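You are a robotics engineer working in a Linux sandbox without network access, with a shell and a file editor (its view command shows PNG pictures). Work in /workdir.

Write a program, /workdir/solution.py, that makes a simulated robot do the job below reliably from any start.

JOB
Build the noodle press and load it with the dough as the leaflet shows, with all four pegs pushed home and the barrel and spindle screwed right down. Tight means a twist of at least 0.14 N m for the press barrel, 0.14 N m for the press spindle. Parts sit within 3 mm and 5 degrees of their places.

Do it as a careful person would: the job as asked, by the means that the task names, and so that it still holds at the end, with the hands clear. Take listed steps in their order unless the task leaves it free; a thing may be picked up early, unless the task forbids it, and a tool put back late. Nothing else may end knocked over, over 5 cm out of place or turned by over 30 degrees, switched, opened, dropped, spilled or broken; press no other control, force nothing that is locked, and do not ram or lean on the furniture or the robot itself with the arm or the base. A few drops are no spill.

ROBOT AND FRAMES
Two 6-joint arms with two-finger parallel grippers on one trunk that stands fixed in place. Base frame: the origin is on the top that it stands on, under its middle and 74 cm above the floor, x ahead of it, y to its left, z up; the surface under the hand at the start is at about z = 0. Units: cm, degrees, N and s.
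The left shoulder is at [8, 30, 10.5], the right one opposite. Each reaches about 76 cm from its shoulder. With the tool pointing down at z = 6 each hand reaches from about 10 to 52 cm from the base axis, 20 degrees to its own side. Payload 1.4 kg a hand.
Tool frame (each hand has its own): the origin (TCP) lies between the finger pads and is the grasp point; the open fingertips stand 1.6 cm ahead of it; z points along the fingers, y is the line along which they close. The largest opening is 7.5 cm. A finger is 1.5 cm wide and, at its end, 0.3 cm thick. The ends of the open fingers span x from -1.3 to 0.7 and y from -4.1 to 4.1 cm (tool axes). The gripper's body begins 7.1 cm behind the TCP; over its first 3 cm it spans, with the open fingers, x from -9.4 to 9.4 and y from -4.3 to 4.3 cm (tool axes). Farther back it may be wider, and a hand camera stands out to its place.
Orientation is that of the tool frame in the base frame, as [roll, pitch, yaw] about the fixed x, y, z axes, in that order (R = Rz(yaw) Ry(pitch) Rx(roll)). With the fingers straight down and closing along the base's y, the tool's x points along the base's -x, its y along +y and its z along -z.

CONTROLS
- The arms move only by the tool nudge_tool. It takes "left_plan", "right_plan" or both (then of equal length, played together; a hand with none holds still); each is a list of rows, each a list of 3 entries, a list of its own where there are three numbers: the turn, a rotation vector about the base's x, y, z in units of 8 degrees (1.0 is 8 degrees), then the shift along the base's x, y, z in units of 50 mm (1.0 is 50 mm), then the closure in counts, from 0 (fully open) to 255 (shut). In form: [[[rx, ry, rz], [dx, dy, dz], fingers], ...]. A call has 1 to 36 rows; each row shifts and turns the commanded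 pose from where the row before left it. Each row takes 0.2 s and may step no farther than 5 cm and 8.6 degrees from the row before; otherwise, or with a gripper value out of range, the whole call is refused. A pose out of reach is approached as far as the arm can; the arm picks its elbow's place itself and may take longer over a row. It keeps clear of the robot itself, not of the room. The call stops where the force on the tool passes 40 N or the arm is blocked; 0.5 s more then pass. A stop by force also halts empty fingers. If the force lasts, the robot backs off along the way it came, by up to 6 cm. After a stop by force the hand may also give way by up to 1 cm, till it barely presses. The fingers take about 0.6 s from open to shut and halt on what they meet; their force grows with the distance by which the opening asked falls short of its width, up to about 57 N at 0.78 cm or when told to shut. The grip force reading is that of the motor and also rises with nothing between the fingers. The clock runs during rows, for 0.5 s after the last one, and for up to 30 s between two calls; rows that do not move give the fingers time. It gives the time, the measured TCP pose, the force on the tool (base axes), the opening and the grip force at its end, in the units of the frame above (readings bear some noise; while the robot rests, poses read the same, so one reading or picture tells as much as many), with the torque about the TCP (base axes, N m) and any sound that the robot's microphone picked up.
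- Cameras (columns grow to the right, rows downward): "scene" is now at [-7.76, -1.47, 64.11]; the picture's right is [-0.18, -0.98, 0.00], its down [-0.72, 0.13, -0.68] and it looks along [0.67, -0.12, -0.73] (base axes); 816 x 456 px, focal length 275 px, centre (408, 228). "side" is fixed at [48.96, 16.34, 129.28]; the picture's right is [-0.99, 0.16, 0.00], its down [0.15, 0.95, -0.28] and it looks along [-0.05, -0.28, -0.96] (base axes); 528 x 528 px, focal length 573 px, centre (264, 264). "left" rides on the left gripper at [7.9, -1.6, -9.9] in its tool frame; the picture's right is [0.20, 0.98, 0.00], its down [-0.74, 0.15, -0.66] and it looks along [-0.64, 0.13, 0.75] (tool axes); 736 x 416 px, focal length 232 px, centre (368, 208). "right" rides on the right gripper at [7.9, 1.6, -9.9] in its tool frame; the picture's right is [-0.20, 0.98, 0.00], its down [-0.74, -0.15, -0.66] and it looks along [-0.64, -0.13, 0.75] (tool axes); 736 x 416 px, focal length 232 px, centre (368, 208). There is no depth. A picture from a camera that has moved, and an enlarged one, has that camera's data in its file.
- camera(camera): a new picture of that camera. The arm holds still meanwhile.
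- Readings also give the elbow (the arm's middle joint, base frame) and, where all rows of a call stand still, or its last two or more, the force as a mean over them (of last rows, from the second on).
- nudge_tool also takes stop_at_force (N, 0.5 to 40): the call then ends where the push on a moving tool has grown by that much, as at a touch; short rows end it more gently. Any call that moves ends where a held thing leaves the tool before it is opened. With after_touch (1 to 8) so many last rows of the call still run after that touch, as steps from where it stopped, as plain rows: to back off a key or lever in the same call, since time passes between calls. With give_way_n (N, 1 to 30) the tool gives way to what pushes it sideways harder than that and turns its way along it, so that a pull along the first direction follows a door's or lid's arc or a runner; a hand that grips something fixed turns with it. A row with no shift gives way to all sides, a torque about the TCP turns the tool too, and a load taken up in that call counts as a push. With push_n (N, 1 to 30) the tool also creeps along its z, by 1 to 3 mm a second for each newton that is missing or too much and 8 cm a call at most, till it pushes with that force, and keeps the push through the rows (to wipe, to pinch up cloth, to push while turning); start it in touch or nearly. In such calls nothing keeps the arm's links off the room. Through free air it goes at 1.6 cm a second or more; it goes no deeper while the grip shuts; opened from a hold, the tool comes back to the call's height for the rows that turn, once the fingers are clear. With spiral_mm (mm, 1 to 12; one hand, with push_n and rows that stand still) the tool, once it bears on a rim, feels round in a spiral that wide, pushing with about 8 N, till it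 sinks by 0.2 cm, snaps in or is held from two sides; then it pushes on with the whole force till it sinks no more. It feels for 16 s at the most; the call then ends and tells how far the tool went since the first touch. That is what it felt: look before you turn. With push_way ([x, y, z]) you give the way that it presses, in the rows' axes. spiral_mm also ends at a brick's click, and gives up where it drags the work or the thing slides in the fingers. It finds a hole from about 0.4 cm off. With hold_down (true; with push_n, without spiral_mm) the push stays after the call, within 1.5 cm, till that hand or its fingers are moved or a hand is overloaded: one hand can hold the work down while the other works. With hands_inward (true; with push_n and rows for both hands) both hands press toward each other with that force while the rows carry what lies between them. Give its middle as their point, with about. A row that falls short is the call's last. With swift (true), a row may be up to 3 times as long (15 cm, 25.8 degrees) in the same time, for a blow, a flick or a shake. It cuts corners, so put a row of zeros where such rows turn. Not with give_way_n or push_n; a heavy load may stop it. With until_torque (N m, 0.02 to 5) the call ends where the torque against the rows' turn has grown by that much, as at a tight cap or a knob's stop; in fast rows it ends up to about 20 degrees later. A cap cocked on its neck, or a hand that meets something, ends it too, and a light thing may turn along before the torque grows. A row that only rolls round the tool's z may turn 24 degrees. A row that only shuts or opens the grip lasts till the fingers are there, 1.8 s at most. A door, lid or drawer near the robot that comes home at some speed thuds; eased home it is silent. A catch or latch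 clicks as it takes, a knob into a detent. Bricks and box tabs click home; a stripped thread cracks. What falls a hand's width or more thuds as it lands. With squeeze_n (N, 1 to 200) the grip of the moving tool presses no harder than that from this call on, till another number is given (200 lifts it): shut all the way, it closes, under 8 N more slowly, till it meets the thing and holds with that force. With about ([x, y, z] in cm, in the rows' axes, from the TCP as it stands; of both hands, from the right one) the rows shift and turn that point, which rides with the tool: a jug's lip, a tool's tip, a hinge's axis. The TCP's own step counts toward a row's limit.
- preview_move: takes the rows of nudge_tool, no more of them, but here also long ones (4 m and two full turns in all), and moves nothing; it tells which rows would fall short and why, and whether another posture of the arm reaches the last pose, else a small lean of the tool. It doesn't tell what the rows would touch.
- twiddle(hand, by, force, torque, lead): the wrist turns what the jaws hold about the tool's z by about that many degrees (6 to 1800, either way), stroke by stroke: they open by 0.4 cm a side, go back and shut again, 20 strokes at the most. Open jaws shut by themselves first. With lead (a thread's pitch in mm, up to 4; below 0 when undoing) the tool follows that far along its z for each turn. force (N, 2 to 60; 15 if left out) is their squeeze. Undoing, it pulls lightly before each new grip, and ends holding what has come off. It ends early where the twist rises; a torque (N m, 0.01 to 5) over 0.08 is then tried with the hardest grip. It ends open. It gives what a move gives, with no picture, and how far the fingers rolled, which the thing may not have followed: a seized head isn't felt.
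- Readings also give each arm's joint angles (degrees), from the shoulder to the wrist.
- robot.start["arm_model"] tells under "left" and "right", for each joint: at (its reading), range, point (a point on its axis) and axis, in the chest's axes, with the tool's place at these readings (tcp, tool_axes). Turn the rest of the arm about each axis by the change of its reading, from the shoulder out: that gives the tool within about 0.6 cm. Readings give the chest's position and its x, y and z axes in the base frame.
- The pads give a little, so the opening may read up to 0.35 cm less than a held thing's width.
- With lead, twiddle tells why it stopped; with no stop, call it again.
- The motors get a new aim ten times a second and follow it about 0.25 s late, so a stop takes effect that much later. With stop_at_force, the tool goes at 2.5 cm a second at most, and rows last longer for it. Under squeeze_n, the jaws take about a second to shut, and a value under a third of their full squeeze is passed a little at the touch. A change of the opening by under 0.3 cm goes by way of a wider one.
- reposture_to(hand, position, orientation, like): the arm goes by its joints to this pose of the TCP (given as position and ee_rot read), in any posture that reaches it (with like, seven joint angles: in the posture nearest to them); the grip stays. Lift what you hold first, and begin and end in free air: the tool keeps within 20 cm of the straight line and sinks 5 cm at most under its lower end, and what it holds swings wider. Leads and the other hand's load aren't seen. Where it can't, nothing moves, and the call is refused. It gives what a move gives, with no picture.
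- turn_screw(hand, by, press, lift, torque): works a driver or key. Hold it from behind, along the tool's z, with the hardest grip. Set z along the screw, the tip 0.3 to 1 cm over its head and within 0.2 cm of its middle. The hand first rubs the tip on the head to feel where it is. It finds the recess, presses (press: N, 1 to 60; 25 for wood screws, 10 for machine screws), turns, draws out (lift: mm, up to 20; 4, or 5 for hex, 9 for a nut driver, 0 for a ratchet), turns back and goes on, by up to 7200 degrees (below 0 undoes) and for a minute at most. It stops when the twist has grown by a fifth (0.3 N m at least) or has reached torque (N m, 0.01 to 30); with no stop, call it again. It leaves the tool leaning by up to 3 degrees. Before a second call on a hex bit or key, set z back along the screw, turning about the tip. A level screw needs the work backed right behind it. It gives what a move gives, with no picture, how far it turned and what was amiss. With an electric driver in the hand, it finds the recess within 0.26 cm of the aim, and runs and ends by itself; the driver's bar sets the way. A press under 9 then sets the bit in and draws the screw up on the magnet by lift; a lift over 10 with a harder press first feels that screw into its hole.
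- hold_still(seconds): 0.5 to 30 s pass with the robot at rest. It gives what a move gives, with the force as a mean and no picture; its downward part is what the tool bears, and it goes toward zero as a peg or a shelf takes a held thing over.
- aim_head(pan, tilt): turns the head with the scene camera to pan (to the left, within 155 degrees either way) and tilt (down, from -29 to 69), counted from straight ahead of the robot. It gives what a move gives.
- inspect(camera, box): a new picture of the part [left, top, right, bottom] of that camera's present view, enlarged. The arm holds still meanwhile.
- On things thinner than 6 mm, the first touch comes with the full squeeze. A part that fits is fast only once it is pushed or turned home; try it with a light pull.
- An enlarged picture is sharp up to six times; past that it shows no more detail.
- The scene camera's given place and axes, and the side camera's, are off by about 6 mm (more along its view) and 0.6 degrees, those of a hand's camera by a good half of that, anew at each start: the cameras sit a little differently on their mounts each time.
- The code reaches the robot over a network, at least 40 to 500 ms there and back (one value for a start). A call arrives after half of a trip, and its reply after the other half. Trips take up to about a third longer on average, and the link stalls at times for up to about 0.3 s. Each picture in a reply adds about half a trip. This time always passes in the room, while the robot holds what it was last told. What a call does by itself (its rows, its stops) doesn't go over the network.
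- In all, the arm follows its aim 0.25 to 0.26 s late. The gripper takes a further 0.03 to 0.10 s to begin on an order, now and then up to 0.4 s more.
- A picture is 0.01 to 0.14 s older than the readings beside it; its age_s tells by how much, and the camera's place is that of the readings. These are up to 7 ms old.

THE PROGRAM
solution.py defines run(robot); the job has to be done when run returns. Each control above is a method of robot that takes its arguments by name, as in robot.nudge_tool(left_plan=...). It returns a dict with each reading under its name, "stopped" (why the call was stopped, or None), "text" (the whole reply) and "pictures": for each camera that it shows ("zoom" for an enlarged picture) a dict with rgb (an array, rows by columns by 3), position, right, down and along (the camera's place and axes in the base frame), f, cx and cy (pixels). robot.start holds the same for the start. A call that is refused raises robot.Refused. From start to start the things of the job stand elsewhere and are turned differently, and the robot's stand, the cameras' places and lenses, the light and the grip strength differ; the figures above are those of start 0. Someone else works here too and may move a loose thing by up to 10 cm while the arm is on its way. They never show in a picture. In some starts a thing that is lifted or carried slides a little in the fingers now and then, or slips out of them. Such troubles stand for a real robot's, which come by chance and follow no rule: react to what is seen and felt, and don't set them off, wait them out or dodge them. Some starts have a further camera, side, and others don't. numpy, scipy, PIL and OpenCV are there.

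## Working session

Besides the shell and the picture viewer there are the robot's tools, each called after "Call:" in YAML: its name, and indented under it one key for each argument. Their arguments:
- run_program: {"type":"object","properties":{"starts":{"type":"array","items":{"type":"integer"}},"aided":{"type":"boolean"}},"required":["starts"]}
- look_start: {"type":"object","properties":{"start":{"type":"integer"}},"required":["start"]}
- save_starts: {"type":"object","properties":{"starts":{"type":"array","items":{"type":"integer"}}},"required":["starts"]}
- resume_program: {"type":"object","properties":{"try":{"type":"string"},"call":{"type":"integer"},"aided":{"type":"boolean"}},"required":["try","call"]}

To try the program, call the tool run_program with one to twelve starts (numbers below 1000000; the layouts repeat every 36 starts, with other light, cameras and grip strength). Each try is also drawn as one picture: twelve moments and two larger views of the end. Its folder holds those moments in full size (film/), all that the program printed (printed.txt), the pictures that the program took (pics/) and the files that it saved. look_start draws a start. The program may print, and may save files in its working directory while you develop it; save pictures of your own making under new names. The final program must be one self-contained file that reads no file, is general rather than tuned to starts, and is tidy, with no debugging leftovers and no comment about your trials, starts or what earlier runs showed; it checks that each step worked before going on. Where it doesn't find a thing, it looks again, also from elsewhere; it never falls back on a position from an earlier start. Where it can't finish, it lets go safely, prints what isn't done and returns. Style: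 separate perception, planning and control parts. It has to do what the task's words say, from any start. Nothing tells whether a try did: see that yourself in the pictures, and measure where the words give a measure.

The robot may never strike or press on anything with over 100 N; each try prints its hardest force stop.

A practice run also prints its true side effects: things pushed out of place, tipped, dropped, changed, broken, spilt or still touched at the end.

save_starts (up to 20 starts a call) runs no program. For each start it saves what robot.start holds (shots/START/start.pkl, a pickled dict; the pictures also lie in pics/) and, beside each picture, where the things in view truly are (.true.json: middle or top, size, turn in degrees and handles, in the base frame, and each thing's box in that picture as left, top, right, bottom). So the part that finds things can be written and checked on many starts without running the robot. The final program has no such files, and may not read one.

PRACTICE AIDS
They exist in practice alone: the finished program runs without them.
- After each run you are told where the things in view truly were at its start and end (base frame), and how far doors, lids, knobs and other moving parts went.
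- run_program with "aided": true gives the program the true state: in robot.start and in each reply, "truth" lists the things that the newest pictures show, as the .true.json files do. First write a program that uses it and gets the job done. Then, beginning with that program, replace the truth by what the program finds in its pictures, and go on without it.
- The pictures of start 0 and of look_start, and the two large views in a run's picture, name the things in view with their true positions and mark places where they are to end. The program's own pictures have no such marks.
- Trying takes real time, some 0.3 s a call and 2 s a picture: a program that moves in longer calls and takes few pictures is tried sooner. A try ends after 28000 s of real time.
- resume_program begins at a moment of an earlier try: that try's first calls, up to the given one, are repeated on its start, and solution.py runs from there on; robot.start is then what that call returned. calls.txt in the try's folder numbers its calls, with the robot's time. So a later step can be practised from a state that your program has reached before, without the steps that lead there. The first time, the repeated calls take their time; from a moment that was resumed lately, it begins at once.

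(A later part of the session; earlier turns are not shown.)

```bash
cd /workdir; cat src/52_holds.py src/54_planner.py
```

```text
# ======================================================================
# Planning: how to hold a part, and where to put it
# ======================================================================

# A hold: the tool's pose on the part, the part's pose, and where the empty hand comes from or leaves to.
Hold = namedtuple('Hold', 'cost grip tool part back')
FINGER_GAP = 0.9
BACK_OFF = 4.5
HOVER = 2.2         # the base is carried so high
STANDOFF = 1.2      # a part waits so far from the press before it goes in


def opening_for(width, gap=FINGER_GAP):
    return np.minimum(width + 2 * gap, OPEN)


def best_holds(room, grips, poses, way, shunned, gap=FINGER_GAP, extra=0.0):
    """For each grip the best hold on a part at one of poses, from which it can be shifted along way.

    Holds near the shunned poses of the tool, at which something has gone wrong, cost more."""
    tools = poses @ np.array([grip.pose for grip in grips])[:, None]
    poses = np.broadcast_to(poses, tools.shape)
    widths = np.array([grip.width for grip in grips])[:, None] + np.zeros(tools.shape[:2])

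    def add(cost, moved_tools, opening, share):
        alive = np.isfinite(cost)
        cost = cost.copy()
        if alive.any():
            cost[alive] += share * room.cost(moved_tools[alive], opening[alive])
        return cost

    cost = add(np.zeros(widths.shape) + extra, tools, opening_for(widths, gap), 1.0)
    for T in shunned:
        cost += 2.5 * ((np.linalg.norm(tools[..., :3, 3] - T[:3, 3], axis=-1) < 7)
                       & (np.sum(tools[..., :3, :3] * T[:3, :3], (-1, -2)) > 1 + 2 * np.cos(14 * RAD)))
    for offset in way:
        cost = add(cost, shift(offset) @ tools, widths, 0.7 / len(way))
    backward = -tools[..., :3, 2]
    options = []
    level_way = unit(backward * [1, 1, 0] + 0.1 * UP)
    for direction, lean, price in ((backward, 0, 0.0), (UP + 0 * backward, 0, 0.1), (level_way, 10, 0.2)):
        option = np.where(np.sum(direction * backward, -1) < 0.55, np.inf, cost + price)
        back, half_way = (shift(share * BACK_OFF * direction) @ tools @ rot_y(-share * lean) for share in (1, 0.5))
        for stop in (back, half_way):
            option = add(option, stop, opening_for(widths, gap), 0.25)
        options.append((option, back))
    costs, backs = (np.array(values) for values in zip(*options))
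    holds = []
    for g, grip in enumerate(grips):
        option, p = np.unravel_index(costs[:, g].argmin(), costs[:, g].shape)
        holds.append(Hold(costs[option, g, p], grip, tools[g, p], poses[g, p], backs[option, g, p]))
    return holds


def lift_for(kind, T=None, bodies=()):
    """How far a part is raised when it is taken at T; one that sits in the press has to come clear of it."""
    least = {POST: 3.5, BASE: HOVER}.get(kind, 2.5)
    if T is None or kind is BASE or T[2, 3] < BASE_TOP:
        return least
    heights = np.arange(least, 20)
    return heights[np.argmax(Obstacles(bodies).gap(apply(shift(np.outer(heights, UP)) @ T, kind.skin)) > 0.1)]


ASKEW = np.array(list(itertools.product((0, -15, 15, -28, 28), (0, -10, 10))))      # degrees of turn and of lean


def askew_poses(grip):
    """Poses beside a peg's own from which the shutting fingers turn it into this grip."""
    pad, across = apply(grip.pose, (0.1, 0, 0.9)), np.cross(grip.pose[:3, 1], UP)
    rise = np.abs(np.sin(ASKEW[:, 1] * RAD)) * (grip.width / 2 + 1.2)
    return shift(np.outer(rise, UP)) @ turned_about(pad, UP, ASKEW[:, 0]) @ turned_about(pad, across, ASKEW[:, 1])


def holds_on_table(model, bodies, kind, T, grips, shunned=(), askew=False):
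    """The holds for picking a part up at T, or for putting it down there."""
    floor = apply(T, kind.shape.vertices())[:, 2].min()
    room = Room(model, bodies, [(kind.shape, T)], floor)
    poses = np.array([askew_poses(grip) for grip in grips]) if askew else kind.turns
    extra = np.abs(ASKEW) @ (0.03, 0.12) if askew else 0.0
    lift = lift_for(kind, T, bodies)
    way = np.outer(np.linspace(0, lift, int(lift / 4) + 2)[1:], UP)
    return best_holds(room, grips, T @ poses, way, shunned, extra=extra)


def holds_at_seat(model, bodies, press, seat, grips, shunned=()):
    """The holds for bringing a part to its seat."""
    T = press @ shift(seat.offset(seat.drop)) @ seat.pose
    distances = np.linspace(seat.drop, seat.travel + STANDOFF, int((seat.travel - seat.drop) / 4) + 2)[1:]
    way = [press[:3, :3] @ (seat.offset(distance) - seat.offset(seat.drop)) for distance in distances]
    room = Room(model, bodies, [(seat.kind.shape, T)])
    return best_holds(room, grips, T @ seat.kind.turns, way, shunned, 0.5)


# A move: an arm takes a part by a hold; put is where it sets it down for a new grip, if it has to.
Move = namedtuple('Move', 'cost arm part take put')
# A turning: each stroke begins with the grip at this heading on the press and turns clockwise by span.
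Turning = namedtuple('Turning', 'cost arm grip heading span')


def total(hold):
    return hold.cost + hold.grip.cost


def gap_to_base(poses, points):
    """About the least level gap between points and a base, for many poses or many sets of points."""
    local = np.abs(apply(inverse(poses), points))
    return np.maximum(local[..., 0] - 11.5, local[..., 1] - 5.5).min(-1)


def feasible(holds, count):
    return sorted((hold for hold in holds if np.isfinite(hold.cost)), key=total)[:count]


def least_cost(holds_by_arm):
    return min((total(hold) for holds in holds_by_arm.values() for hold in holds), default=np.inf)


class Planner:
    """Chooses the press's site, and the arm and the grip for each part."""
    PARK = np.r_[-30, FOLDED]
    REGRIP = 3.5      # what it costs to put a part down and take it anew

    def __init__(self, world, arms):
        self.world, self.arms = world, arms
        self.site = None
        self.reserved = None      # poses of the base that no part may be set down near
        self.shunned = []         # poses of a tool at which something has gone wrong in this step

    def bodies(self, arm, without=()):
        """What is in an arm's way while the other one is parked."""
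        other, = (one for one in self.arms if one is not arm)
        return self.world.bodies(without) + [(arm_shape(other.model, self.PARK), ORIGIN)]

    def on_table(self, arm, part, T, grips, askew=False):
        return holds_on_table(arm.model, self.bodies(arm, [part]), part.kind, T, grips, self.shunned, askew)

    def takes(self, part):
        """For each arm the handiest holds on a part that is to be set down elsewhere."""
        grips, askew = part.kind.grips + part.kind.spare, part.kind is PEG and part.upright()
        return {arm: feasible(self.on_table(arm, part, part.T, grips, askew), 6) for arm in self.arms}

    def at_seat(self, arm, seat, grips):
        return holds_at_seat(arm.model, self.bodies(arm), self.world.one(BASE).T, seat, grips, self.shunned)

    def choose_site(self):
        """A place for the base between the trays, at which the arms can do every step."""
        base, trays = self.world.one(BASE), self.world.trays()
        sites = np.array([shift(x, y, 0) @ rot_z(90 + 0.7 * azimuth((x - 6, y)) + turn)
                          for x in np.arange(29, 42, 1.5) for y in np.arange(-16, 24, 1.0)
                          for turn in (-30, -20, -10, 0, 10, 20, 30)])
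        skins = apply(sites, BASE.skin)
        x, y = sites[:, 0, 3], sites[:, 1, 3]
        turn = np.arctan2(sites[:, 1, 0], sites[:, 0, 0]) / RAD - 90 - 0.7 * np.arctan2(y, x - 6) / RAD
        gap = Obstacles([(tray.shape, tray.T) for tray in trays]).gap(skins)
        cost = ((x - 34) / 3.5) ** 2 + (y / 9) ** 2 + (turn / 12) ** 2 + 0.5 * (3 - gap) ** 2
        cost[(gap < 0.8) | (self.world.floor_at(skins).max(1) > 0)] = np.inf
        for part in self.world.things:
            if part.kind in KIT and part is not base:
                cost += 1.5 * self.crowds_site(sites, part)
        best = np.inf, None
        for _ in range(14):
            k = cost.argmin()
            if np.isinf(cost[k]) or cost[k] > best[0] - 6:
                break
            work = self.work_at(sites[k])
            best = min(best, (0.5 * cost[k] + work, sites[k]), key=lambda pair: pair[0])
            cost[(np.hypot(x - x[k], y - y[k]) < 2.5) & (abs(turn - turn[k]) < 5)] = np.inf
        if best[1] is None:
            raise Stuck('there is no place on the table at which the arms can build the press')
        self.site = best[1]

    @staticmethod
    def crowds_site(sites, part):
        """Whether a part is in the way of a press at each of these sites."""
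        return gap_to_base(sites, apply(part.T, part.kind.skin)) < (1.5 if part.kind is POST else 3.0)

    def in_the_way(self, way):
        """The parts that the base would come too near on a way, or at its end."""
        found = []
        for part in self.world.things:
            if part.kind in KIT and part.kind is not BASE:
                gaps = gap_to_base(way, apply(part.T, part.kind.skin))
                if gaps.min() < min(1.5, gaps[0] - 0.2) or self.crowds_site(way[-1], part):
                    found.append(part)
        return found

    def way_for_base(self):
        """Level poses that lead the base to the site, past as few parts as may be."""
        base = self.world.one(BASE)
        start = shift(*base.T[:2, 3], 0) @ rot_z(yaw_of(base.T))
        fixed = Obstacles(self.world.bodies([thing for thing in self.world.things if thing.kind in KIT]))
        turn = wrap(yaw_of(self.site) - yaw_of(start), 180)
        middle = (start[:3, 3] + self.site[:3, 3]) / 2
        best = np.inf, None
        for turn, aside, share in itertools.product((turn, turn - np.copysign(180, turn)), grid((-8, -8), (8, 8), 4),
                                                    (0.5, 0, 1)):
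            via = shift(middle + aside) @ rot_z(yaw_of(start) + share * turn)
            goal = shift(self.site[:3, 3]) @ rot_z(yaw_of(start) + turn)
            way = np.r_[start[None], straight(start, via, 2), straight(via, goal, 2)]
            cost = 0.1 * length(aside) + 0.02 * abs(turn) + 0.3 * abs(share - 0.5)
            if abs(turn) < 115 and cost < best[0]:
                gaps = fixed.gap(apply(shift(HOVER * UP) @ way, BASE.skin))
                cost += 30 * (gaps.min() < min(0.7, gaps[0] - 0.2))
                cost += sum(30 if part.kind is POST else 2 for part in self.in_the_way(way))
                best = min(best, (cost, way), key=lambda pair: pair[0])
        self.reserved = best[1]
        return best[1]

    def move_along(self, way):
        """The move that brings the base farthest along a way; it is put down on the last of the poses given."""
        base = self.world.one(BASE)
        flat = self.world.floor_at(apply(way, BASE.skin)).max(1) == 0
        best = Move(np.inf, None, base, None, None)
        for arm in self.arms:
            room = Room(arm.model, self.bodies(arm, [base]))
            for take in feasible(self.on_table(arm, base, base.T, BASE.grips), 120):
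                tools = way @ inverse(base.T) @ take.tool
                costs = np.maximum(room.reach_cost(tools)[1], room.reach_cost(shift(HOVER * UP) @ tools)[1])
                ends = np.flatnonzero(np.isfinite(np.cumsum(costs)) & flat)
                if len(ends) and ends[-1] > 0:
                    end = ends[-1] + 1
                    cost = total(take) + costs[:end].max() + (end < len(way)) * (4 + 6 * (1 - end / len(way)))
                    if cost < best.cost:
                        cost += room.cost(shift(0.5 * HOVER * UP) @ tools[:end], OPEN).max()
                        best = min(best, Move(cost, arm, base, take, way[:end]), key=lambda move: move.cost)
        if np.isinf(best.cost):
            raise Stuck('no arm can bring the base between the arms')
        return best

    def work_at(self, site):
        """How awkward all steps together are with the base at a site, even if it turns a little there."""
        world = World()
        world.things = self.world.trays() + [Thing(BASE, site)]
        trial, work = Planner(world, self.arms), 0.0
        for seat in LEAFLET_ORDER:
            for turn in (-5, 2, 0) if seat.kind is BEAM else (0,):
                world.one(BASE).T = site @ rot_z(turn)
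                work += min(total(hold) for arm in self.arms for hold in trial.at_seat(arm, seat, seat.kind.grips))
            world.set_seat(seat, seat.pose)
            try:
                work += total(trial.pinch_for(seat)[1]) if seat.kind is PEG else 0
                work += trial.turning_for(seat).cost - 2 if seat.kind in TURNING_GRIPS else 0
            except Stuck:
                return np.inf
            if np.isinf(work):
                break
        return work

    def spots(self, part, away_from_site=1.5):
        """Poses at which a part could stand free, and how tight it is there."""
        kind = part.kind
        places = grid((6, -56), (62, 56), 3.5)
        yaws = np.arange(0, kind.period or 1, 20)
        poses = (shift(places)[:, None] @ rot_z(yaws)).reshape(-1, 4, 4)
        floors = self.world.floor_at(apply(poses, kind.skin))
        poses[:, 2, 3] = floors.max(1)
        skins = apply(poses, kind.skin)
        gap = Obstacles(self.world.bodies([part])).gap(skins)
        from_site = gap_to_base(self.site, skins)
        from_way = np.min([gap_to_base(T, skins) for T in self.reserved], 0)
        free = (np.ptp(floors, axis=1) == 0) & (gap > 1.0) & (from_site > away_from_site) & (from_way > 2.2)
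        return poses[free], (0.4 * (3 - gap) + 2 * np.exp(-from_site / 6))[free]

    def reach_costs(self, arm, kind, poses, holds):
        """For each hold's grip and each pose, a first guess at the cost from the arm's reach alone."""
        turns = kind.turns[::2] if len(kind.turns) > 2 else kind.turns
        room = Room(arm.model, [])
        return np.array([total(hold) + room.reach_cost(poses[:, None] @ turns @ hold.grip.pose)[1].min(1)
                         for hold in holds]).reshape(len(holds), len(poses))

    def regrip(self, part, takes, gives, away_from_site=1.5):
        """The best move that takes a part by one of takes, and sets it down for one of gives."""
        poses, cost = self.spots(part, away_from_site)
        cost = cost + 0.01 * np.linalg.norm(poses[:, :3, 3] - part.T[:3, 3], axis=1)
        guess = cost.copy()
        for holds in (takes, gives):
            guess += np.concatenate([self.reach_costs(arm, part.kind, poses, holds[arm]) for arm in holds]
                                    + [np.full((1, len(poses)), np.inf)]).min(0)
        best = Move(np.inf, None, part, None, None)
        for tried in range(70):
            k = guess.argmin()
            if np.isinf(guess[k]) or (tried > 12 and guess[k] > best.cost - 1.0):
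                break
            guess += 0.25 * (np.linalg.norm(poses[:, :3, 3] - poses[k, :3, 3], axis=1) < 6)
            guess[k] = np.inf
            put, again = (min(((total(a) + b.cost, arm, a, b) for arm in holds if holds[arm] for a, b in
                               zip(holds[arm], self.on_table(arm, part, poses[k], [h.grip for h in holds[arm]]))),
                              key=lambda option: option[0]) for holds in (takes, gives))
            if put[0] + again[0] + cost[k] < best.cost:
                best = Move(put[0] + again[0] + cost[k], put[1], part, put[2], poses[k])
        return best

    def spot_for(self, arm):
        """A place near by at which an arm can set down the part that it holds."""
        part = arm.held
        poses, cost = self.spots(part, -20 if part.kind is BASE else 1.5)
        cost = cost + 0.05 * np.linalg.norm(poses[:, :3, 3] - arm.tool[:3, 3], axis=1)
        cost += self.reach_costs(arm, part.kind, poses, [Hold(0, arm.grip, None, None, None)])[0]
        for k in np.argsort(cost)[:80]:
            if np.isfinite(self.on_table(arm, part, poses[k], [arm.grip])[0].cost):
                return poses[k]
        raise Stuck('there is no place to set the %s down' % part.kind.name)

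    def next_move(self, parts, gives):
        """The first move toward having one of parts in a hand by one of the grips of gives."""
        best = min((Move(total(take) + give.cost, arm, part, take, None) for part in parts for arm in gives
                    for take, give in zip(self.on_table(arm, part, part.T, part.kind.grips), gives[arm])),
                   key=lambda move: move.cost)
        ends = {arm: feasible(gives[arm], 4) for arm in gives}
        if best.cost > least_cost(ends) + self.REGRIP:
            takes = {part: self.takes(part) for part in parts}
            for part in sorted(parts, key=lambda part: least_cost(takes[part]))[:2]:
                move = self.regrip(part, takes[part], ends)
                best = min(best, move._replace(cost=move.cost + self.REGRIP - 1.5), key=lambda move: move.cost)
        if np.isinf(best.cost):
            raise Stuck('no arm can take the %s and bring it to its place' % parts[0].kind.name)
        return best

    def move_to_seat(self, seat):
        parts = self.world.all(seat.kind)
        if not parts:
            raise Stuck('the %s is not found' % seat.name)
        press = Obstacles([(self.world.press_shape(), self.world.one(BASE).T)])
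        parts = [part for part in parts if part.bottom() > 1.5 and press.gap(apply(part.T, part.kind.skin)[None]) < 0.5
                 ] or parts      # one that lies on the press is in the way, so it goes first
        return self.next_move(parts, {arm: self.at_seat(arm, seat, seat.kind.grips) for arm in self.arms})

    def view_of(self, seat):
        """The arm and the hold from before which a hand's camera shows a seat."""
        options = [(arm, hold) for arm in self.arms
                   for hold in holds_at_seat(arm.model, self.bodies(arm, [seat]), self.world.one(BASE).T, seat,
                                             seat.kind.grips, self.shunned)]
        arm, hold = min(options, key=lambda option: total(option[1]))
        if np.isinf(hold.cost):
            raise Stuck('no arm gets to the place of the %s' % seat.name)
        return arm, hold

    def pinch_for(self, seat):
        """The arm and the hold for pushing a peg home."""
        T = self.world.one(BASE).T @ seat.pose
        options = [(arm, hold) for arm in self.arms
                   for hold in best_holds(Room(arm.model, self.bodies(arm)), PINCHES, T[None], [], self.shunned)]
        arm, hold = min(options, key=lambda option: total(option[1]))
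        if np.isinf(hold.cost):
            raise Stuck('no arm can push the %s home' % seat.name)
        return arm, hold

    def turning_for(self, seat):
        """The best way to screw a part down, stroke by stroke."""
        kind, step = seat.kind, 5.0
        places = self.world.one(BASE).T @ shift(np.outer((0, seat.drop), UP)) @ seat.pose
        headings = np.arange(0, 360, step)
        options = []
        for arm in self.arms:
            room = Room(arm.model, self.bodies(arm, [seat]), [(kind.shape, places[1])])
            for grip in TURNING_GRIPS[kind]:
                tools = places[:, None] @ rot_z(headings) @ grip.pose
                costs = room.cost(tools.reshape(-1, 4, 4), opening_for(grip.width, 0.6)).reshape(2, -1).max(0)
                for span in (105, 95, 90) if kind is SPINDLE else (70, 60, 45):
                    worst = np.max([np.roll(costs, k) for k in range(int(span / step) + 1)], 0)
                    k = worst.argmin()
                    options.append(Turning(worst[k] + grip.cost + 120 / span, arm, grip, headings[k], span))
        best = min(options, key=lambda option: option.cost)
        if np.isinf(best.cost):
            raise Stuck('no arm can screw the %s down' % seat.name)
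        return best

    def move_off_site(self, part):
        """A move that sets a part down away from the site, handy for its own step."""
        seat = next(seat for seat in LEAFLET_ORDER if seat.kind is part.kind)
        gives = {arm: feasible(holds_at_seat(arm.model, [], self.site, seat, part.kind.grips), 6) for arm in self.arms}
        move = self.regrip(part, self.takes(part), gives, 4.5)
        if np.isinf(move.cost):
            raise Stuck('the %s cannot be moved out of the way' % part.kind.name)
        return move

    def lookouts(self, arm):
        """Postures all round the arm's foot, high over the table, from which to search it."""
        places = [(arm.linkage.foot * [1, 1, 0] + radius * rot_z(bearing)[:3, 0] + 16 * UP, bearing)
                  for radius in (21, 30, 40) for bearing in np.arange(-100, 101, 20)]
        tools = [hand_at(place, bearing + turn, 10) for place, bearing in places for turn in (0, -70, 70)]
        return self.roomy(arm, np.array(tools))

    def roomy(self, arm, tools):
        """The postures for those poses of the tool that are far from all things, the easiest first."""
        room = Room(arm.model, self.bodies(arm))
        q, cost = room.reach_cost(tools)
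        q, cost = q[np.isfinite(cost)], (cost + 0.03 * np.arange(len(cost)))[np.isfinite(cost)]
        if not len(q):
            return q
        roomy = np.all(room.leeway(q, OPEN, None) > [2.9, 8], 1)
        return q[roomy][np.argsort(cost[roomy])]

    def viewpoints(self, arm, target, variant):
        """Postures high over the table from which the hand camera sees a point, the roomiest first."""
        foot = arm.linkage.foot
        tilt, swing, roll, aside = ((8, 0, 0, 0), (22, 14, 30, 25), (15, -14, -30, -25), (30, 0, 0, 40))[variant]
        tools = []
        for radius, extra in itertools.product((22, 27, 33), (0, -12, 12, -30, 30)):
            place = foot + radius * rot_z(azimuth(target - foot) + aside + extra)[:3, 0]
            place[2] = 14 + tilt / 5
            tools.append(hand_at(place, azimuth(target - place), tilt) @ rot_x(swing) @ rot_z(roll))
        return self.roomy(arm, np.array(tools))
```

```bash
cd /workdir; cat src/60_arm.py src/70_skills.py
```

```text
# ======================================================================
# Control: one arm
# ======================================================================

LOST = 'left the tool'      # the robot's words for a held thing that has slipped


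class Mishap(Exception):
    """Something went otherwise than planned; a new look and another try may mend it."""

    def __init__(self, text, suspect=None):
        super().__init__(text)
        self.suspect = suspect      # a thing that isn't where it was thought to be


class Arm:
    """Moves an arm to true poses, making up for the lag of its joints."""
    ROW = np.array([3.8, 6.5, 12.0])      # cm, degrees of the tool and degrees of a joint in a row at full pace
    GIVE = np.array([0.72, 0.72, 0.72, 5.7, 5.7, 5.7])      # degrees that a joint gives for each N m

    def __init__(self, robot, side):
        self.robot, self.side, self.model = robot, side, ArmModel(side)
        self.linkage = self.model.linkage
        self.q = None
        self.read(robot.start)
        self.command = self.linkage.tool(self.q)
        self.aim = self.q                   # the posture last asked for
        self.sense = np.zeros(6)            # the way that each joint last turned
        self.friction = np.array([0.22, 0.3, 0.25, 0.4, 0.27, 0.27])
        self.trim = np.zeros(6)
        self.fingers = 0
        self.held = None                    # a thing whose pose is given in the tool's frame
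        self.grip = None
        self.taken = self.gripped = None    # the held thing's pose and the opening when it last came to rest
        self.fingers_seen = False

    def read(self, reply):
        roll, pitch, yaw = reply[self.side + '_ee_rot']
        q = self.linkage.solve(shift(reply[self.side + '_position']) @ rot_z(yaw) @ rot_y(pitch) @ rot_x(roll))
        if not np.isfinite(q).all():
            q = np.delete(reply[self.side + '_joint angles'], 2)
        if self.q is not None:
            self.model.travel(self.q, q)
        self.q, self.opening = q, reply[self.side + '_opening']
        self.torque = np.array(reply[self.side + '_wrist_torque'])

    @property
    def tool(self):
        return self.model.tool(self.q)

    def carry(self, thing):
        self.held, self.taken, self.gripped = thing, thing and thing.T, self.opening
        self.model.load = thing.kind.weight if thing else 0.0

    def load_points(self):
        return apply(self.held.T, self.held.kind.skin) if self.held else None

    def droop(self, q):
        return self.GIVE * (self.linkage.gravity(q, self.model.load) - self.linkage.gravity(q, 0.0))

    def send(self, commands, **options):
        """Plays commanded poses, one to a row. A few rows that the robot cuts short are passed over."""
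        patience = 4
        while len(commands):
            commands = self.within_rows(commands)
            some = commands[:36]
            steps = step_between(np.r_[self.command[None], some[:-1]], some)
            rows = [[(step[:3] / (8 * RAD)).tolist(), (step[3:] / 5).tolist(), self.fingers] for step in steps]
            try:
                reply = self.robot.nudge_tool(**{self.side + '_plan': rows}, **options)
            except self.robot.Refused as refusal:
                reply = dict(self.robot.hold_still(seconds=0.5), stopped=str(refusal))
            self.read(reply)
            stopped, short = reply['stopped'], re.search(r'out of reach.*?row (\d+)', reply['text'])
            self.command = self.linkage.tool(self.q - self.droop(self.q)) if stopped or short else some[-1]
            commands = commands[int(short[1]) + 1 if short else 36:]
            patience -= bool(short)
            if short and not (patience and len(commands)):
                stopped = 'the arm fell short of a pose'
            if self.held and LOST in (stopped or ''):
                self.read(self.robot.hold_still(seconds=2))
            if self.held and self.opening < max(self.gripped - 0.7, self.gripped / 2):
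                self.carry(None)
                stopped = stopped or 'the part has left the fingers'
            if stopped:
                self.aim, self.trim, self.sense = self.q, np.zeros(6), np.zeros(6)
                self.command = self.linkage.tool(self.q - self.droop(self.q))
                raise Mishap(stopped)

    def timed(self, postures, pace):
        """Postures for rows along a chain of postures, starting and ending gently."""
        fine = np.concatenate([np.linspace(a, b, int(np.abs(b - a).max() / 2) + 1, endpoint=False)
                               for a, b in zip(postures, postures[1:])] + [postures[-1:]])
        tools = self.linkage.tool(fine)
        steps = step_between(tools[:-1], tools[1:])
        sizes = np.c_[np.linalg.norm(steps[:, 3:], axis=1), np.linalg.norm(steps[:, :3], axis=1) / RAD,
                      np.abs(np.diff(fine, axis=0)).max(1)]
        clock = np.r_[0, np.cumsum((sizes / self.ROW).max(1) / pace + 1e-9)]
        for count in itertools.count(1):
            speeds = np.minimum(1, np.minimum(np.arange(1, count + 1), np.arange(count, 0, -1)) / 3.5)
            if speeds.sum() >= clock[-1]:
                times = np.cumsum(speeds) * clock[-1] / speeds.sum()
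                return np.stack([np.interp(times, clock, column) for column in fine.T], 1)

    def follow(self, postures, pace=1.0, free=True, **options):
        """Goes through postures. free says that the move ends touching nothing, so that its lag tells something."""
        start = self.aim
        rows = self.timed(np.r_[start[None], postures], pace)
        lags, anchor = [], start
        for q in rows:
            turned = np.abs(q - anchor) > 0.07
            self.sense = np.where(turned, np.sign(q - anchor), self.sense)
            anchor = np.where(turned, q, anchor)
            lags.append(self.friction * self.sense + self.trim * np.exp(-(length(q - start) / 25) ** 2))
        self.trim = lags[-1] - self.friction * self.sense
        self.aim = rows[-1]
        commands = self.linkage.tool(rows + lags - self.droop(rows))
        self.send(np.r_[commands, commands[-1:]], **options)
        if free:
            miss, far = self.aim - self.q, np.abs(self.aim - start) > 2
            lesson = np.clip(0.2 * miss * self.sense, -0.06, 0.06) * far
            self.friction = np.clip(self.friction + lesson, 0.08, 0.9)
            unexplained = miss - np.clip(0.5 * miss, -0.2, 0.2)
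            self.trim = np.clip(self.trim + unexplained - lesson * self.sense, -3, 3)

    def within_rows(self, commands):
        """The commands, with poses put between those that lie too far apart for one row."""
        chain = np.r_[self.command[None], commands]
        steps = step_between(chain[:-1], chain[1:])
        counts = np.maximum(np.linalg.norm(steps[:, 3:], axis=1) / 4.9, np.linalg.norm(steps[:, :3], axis=1) / RAD / 8.4)
        return np.concatenate([moved(T, np.outer(np.arange(1, n + 1) / n, step))
                               for T, step, n in zip(chain, steps, counts.astype(int) + 1)])

    def trace(self, poses, pace=0.4, free=True, **options):
        """Moves the tool through true poses."""
        postures = self.model.solve(poses)
        if np.any(self.linkage.margin(postures) < -3):
            raise Mishap('a pose is out of reach')
        self.follow(postures, pace, free, **options)

    def slide(self, T, pace=0.4, free=True, **options):
        """Moves the tool straight to a true pose."""
        self.trace(straight(self.model.tool(self.aim), T), pace, free, **options)

    def shake_loose(self):
        """Rocks the joints less and less, which leaves them in the middle of their friction's play."""
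        swing = np.outer((1, -0.8, 0.6, -0.45, 0.3, -0.15, 0, 0), (2 * self.friction + 0.2) * (1, 1, -1, 1, 1, 1))
        self.sense = np.zeros(6)
        self.send(self.linkage.tool(self.aim + self.trim - self.droop(self.aim) + swing))
        self.trim = np.clip(self.trim + 0.8 * (self.aim - self.q), -3, 3)

    def settle(self, T, tolerance=0.1, tries=3):
        """Slides to a pose in free air, and corrects what the joints' friction leaves over."""
        self.slide(T)
        for _ in range(tries):
            if self.off(T) < tolerance:
                break
            self.shake_loose()

    def off(self, T):
        """How far the fingers, and what they hold, are from where they would be with the tool at T."""
        points = np.array([(0, -3, 1), (0, 3, 1)])
        if self.held:
            points = np.r_[points, apply(self.held.T, self.held.shape.vertices())]
        return np.linalg.norm(apply(self.tool, points) - apply(T, points), axis=1).max()

    def set_opening(self, opening):
        """The fingers take this opening during the next move."""
        self.fingers = int(round(255 * (1 - min(opening, OPEN) / OPEN)))

    def open(self, opening):
        self.set_opening(opening)
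        self.send(np.array([self.command] * 2))

    def shut(self, squeeze):
        self.set_opening(0.0)
        for _ in range(4):
            before = self.opening
            try:
                self.send(np.array([self.command] * 3), squeeze_n=squeeze)
            except Mishap as stop:      # a soft thing that yields to the fingers may be reported as lost
                if LOST not in str(stop):
                    raise
            if squeeze > 8 or abs(self.opening - before) < 0.05:
                break


# ======================================================================
# Control: taking, carrying and setting down
# ======================================================================

class Hands:
    """The skills that move parts about the table."""

    def __init__(self, robot):
        self.robot, self.world = robot, World()
        self.arms = [Arm(robot, 'left'), Arm(robot, 'right')]
        self.eyes = Eyes(robot, self.world, self.arms)
        self.planner = Planner(self.world, self.arms)

    def fold_arms(self):
        """Draws both arms in and up, out of the scene camera's way, before anything is known of the table."""
        for arm in self.arms:
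            heading = arm.q[0]
            arm.set_opening(OPEN)
            for posture in ([heading, -18, 85, 80, 90, 0], np.r_[heading, FOLDED], Planner.PARK):
                arm.follow(np.array([posture]))

    def travel(self, arm, goal, opening=None):
        """Goes to a posture by a free way; the other arm makes room first."""
        for other in self.arms:
            if other is not arm:
                self.park(other)
        self.go(arm, goal, opening)

    def room(self, arm):
        other = self.other(arm)
        return Room(arm.model, self.world.bodies() + [(arm_shape(other.model, other.q), ORIGIN)])

    def go(self, arm, goal, opening=None):
        way = self.room(arm).route(arm.aim, goal, max(arm.opening, opening or 0), arm.load_points())
        if opening:
            arm.set_opening(opening)
        arm.follow(way[1:], 0.7 if arm.held else 1.0)

    def other(self, arm):
        return self.arms[1 - self.arms.index(arm)]

    @staticmethod
    def is_parked(arm):
        return np.abs(arm.aim - Planner.PARK).max() < 2

    def park(self, arm):
        if not self.is_parked(arm):
            self.go(arm, Planner.PARK)

    def calibrate(self, arm):
        """Lets the hand camera see the table from several postures, to learn the arm's errors."""
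        tray = self.world.one(FRAME_TRAY if arm.side == 'left' else FITTINGS_TRAY)
        base = self.world.one(BASE) or tray
        good = 0
        for target, variant in ((tray, 0), (tray, 1), (base, 2), (base, 1), (tray, 2), (base, 0), (tray, 3)):
            for posture in self.planner.viewpoints(arm, target.centre, variant)[:1]:
                self.travel(arm, posture, OPEN)
                if not arm.fingers_seen:
                    arm.fingers_seen = self.eyes.calibrate_fingers(arm)
                good += self.eyes.look(arm)
            if good == 4:
                return
        if good < 2:
            raise Stuck('the %s hand camera does not show the things on the table' % arm.side)

    def search(self, spots, blind):
        """Searches with the hands' cameras while parts are missing, first where the scene camera is blind."""
        worth = np.where(blind, 1.0, 0.06)
        options = self.world.missing() and [(arm, q, self.eyes.near_sight(arm, q, spots))
                                            for arm in self.arms for q in self.planner.lookouts(arm)]
        for _ in range(16):
            if not self.world.missing() or not options:
                return
            gains = [worth @ shown * (0.7 if self.is_parked(arm) else 1.0) for arm, _, shown in options]
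            arm, q, shown = options.pop(int(np.argmax(gains)))
            worth[shown] *= 0.15
            try:
                self.travel(arm, q, OPEN)
            except Stuck:
                continue
            self.eyes.search_near(arm)

    def clear_hands(self):
        """Gets both hands empty and out of the way."""
        for arm in self.arms:
            if not self.is_parked(arm):
                self.planner.shunned.append(arm.tool)
                arm.slide(self.room(arm).way_out(arm.tool, arm.opening, arm.load_points()))
            if arm.held:
                self.put_down(arm, self.planner.spot_for(arm))
        for arm in self.arms:
            self.park(arm)

    def approach(self, arm, part, hold):
        """Brings the open hand before a part and looks at it; gives the hold as it is now."""
        opening = opening_for(hold.grip.width)
        self.travel(arm, arm.model.solve(hold.back), opening)
        for _ in range(3):
            before = part.T
            if not self.eyes.look(arm, part, apply(part.T, part.shape.vertices()) if part.kind.bulk < 12 else None):
                raise Mishap('the %s is not where it was' % part.kind.name, part)
            motion = part.T @ inverse(before)
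            hold = hold._replace(tool=motion @ hold.tool, back=motion @ hold.back, part=motion @ hold.part)
            move, turn = distance_between(arm.tool, hold.back)
            if move > 1.5 or turn > 12:
                raise Mishap('the %s is not as it was' % part.kind.name)
            if move < 0.6 and turn < 4:
                break
            arm.slide(hold.back)
        return hold

    def pick(self, arm, part, hold):
        kind, hold = part.kind, self.approach(arm, part, hold)
        way_in = step_between(hold.tool, hold.back)
        arm.settle(moved(hold.tool, way_in * 0.4), 0.15, 2)
        arm.slide(moved(hold.tool, way_in * 0.03), 0.2)
        if arm.off(hold.tool) > 0.3:
            arm.slide(moved(hold.tool, way_in * 0.03), 0.2)
        if kind is BASE:      # its ring is so low that the fingertips have to rest on the board
            arm.slide(shift(-0.4 * UP) @ hold.tool, 0.1, False)
        arm.shut(kind.squeeze)
        if not -0.55 - kind.give < arm.opening - hold.grip.width < 0.35:
            gripped = arm.opening
            arm.open(opening_for(max(gripped, hold.grip.width)))
            arm.slide(hold.back)
            raise Mishap('the fingers shut to %.1f cm on the %s' % (gripped, kind.name))
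        planned = inverse(hold.grip.pose)
        off = step_between(planned, inverse(arm.tool) @ hold.part) * [0, 1, 0, 1, 0, 1]
        self.world.things.remove(part)
        part.T, arm.grip = moved(planned, off), hold.grip
        arm.carry(part)
        lift = lift_for(kind, hold.part, self.world.bodies())
        arm.slide(shift(lift * UP) @ hold.tool, 0.15 if kind is BASE else 0.3)

    def put_down(self, arm, T):
        """Sets the held part on the table at T."""
        part = arm.held
        for _ in range(3):
            grip = arm.grip
            hold, = self.planner.on_table(arm, part, T, [grip])
            if np.isinf(hold.cost):
                raise Mishap('the %s cannot be set down there' % part.kind.name)
            self.travel(arm, arm.model.solve(shift(lift_for(part.kind) * UP) @ hold.tool))
            self.eyes.look(arm)
            if arm.grip is grip:
                break
        tool = hold.part @ inverse(part.T)
        arm.settle(shift(0.8 * UP) @ tool, 0.3, 2)
        arm.slide(shift(-0.12 * UP) @ tool, 0.15, False)
        self.release(arm, tool @ inverse(hold.tool) @ hold.back, FINGER_GAP)
        part.T = hold.part
        self.world.things.append(part)

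    def release(self, arm, back, gap):
        """Lets the surface take the held part's weight, opens, and backs off."""
        arm.carry(None)
        arm.follow(arm.aim[None], 0.2, False)
        arm.open(opening_for(arm.grip.width, gap))
        arm.slide(back)

    def make(self, move):
        self.pick(move.arm, move.part, move.take)
        if move.put is not None:
            self.put_down(move.arm, move.put)
```

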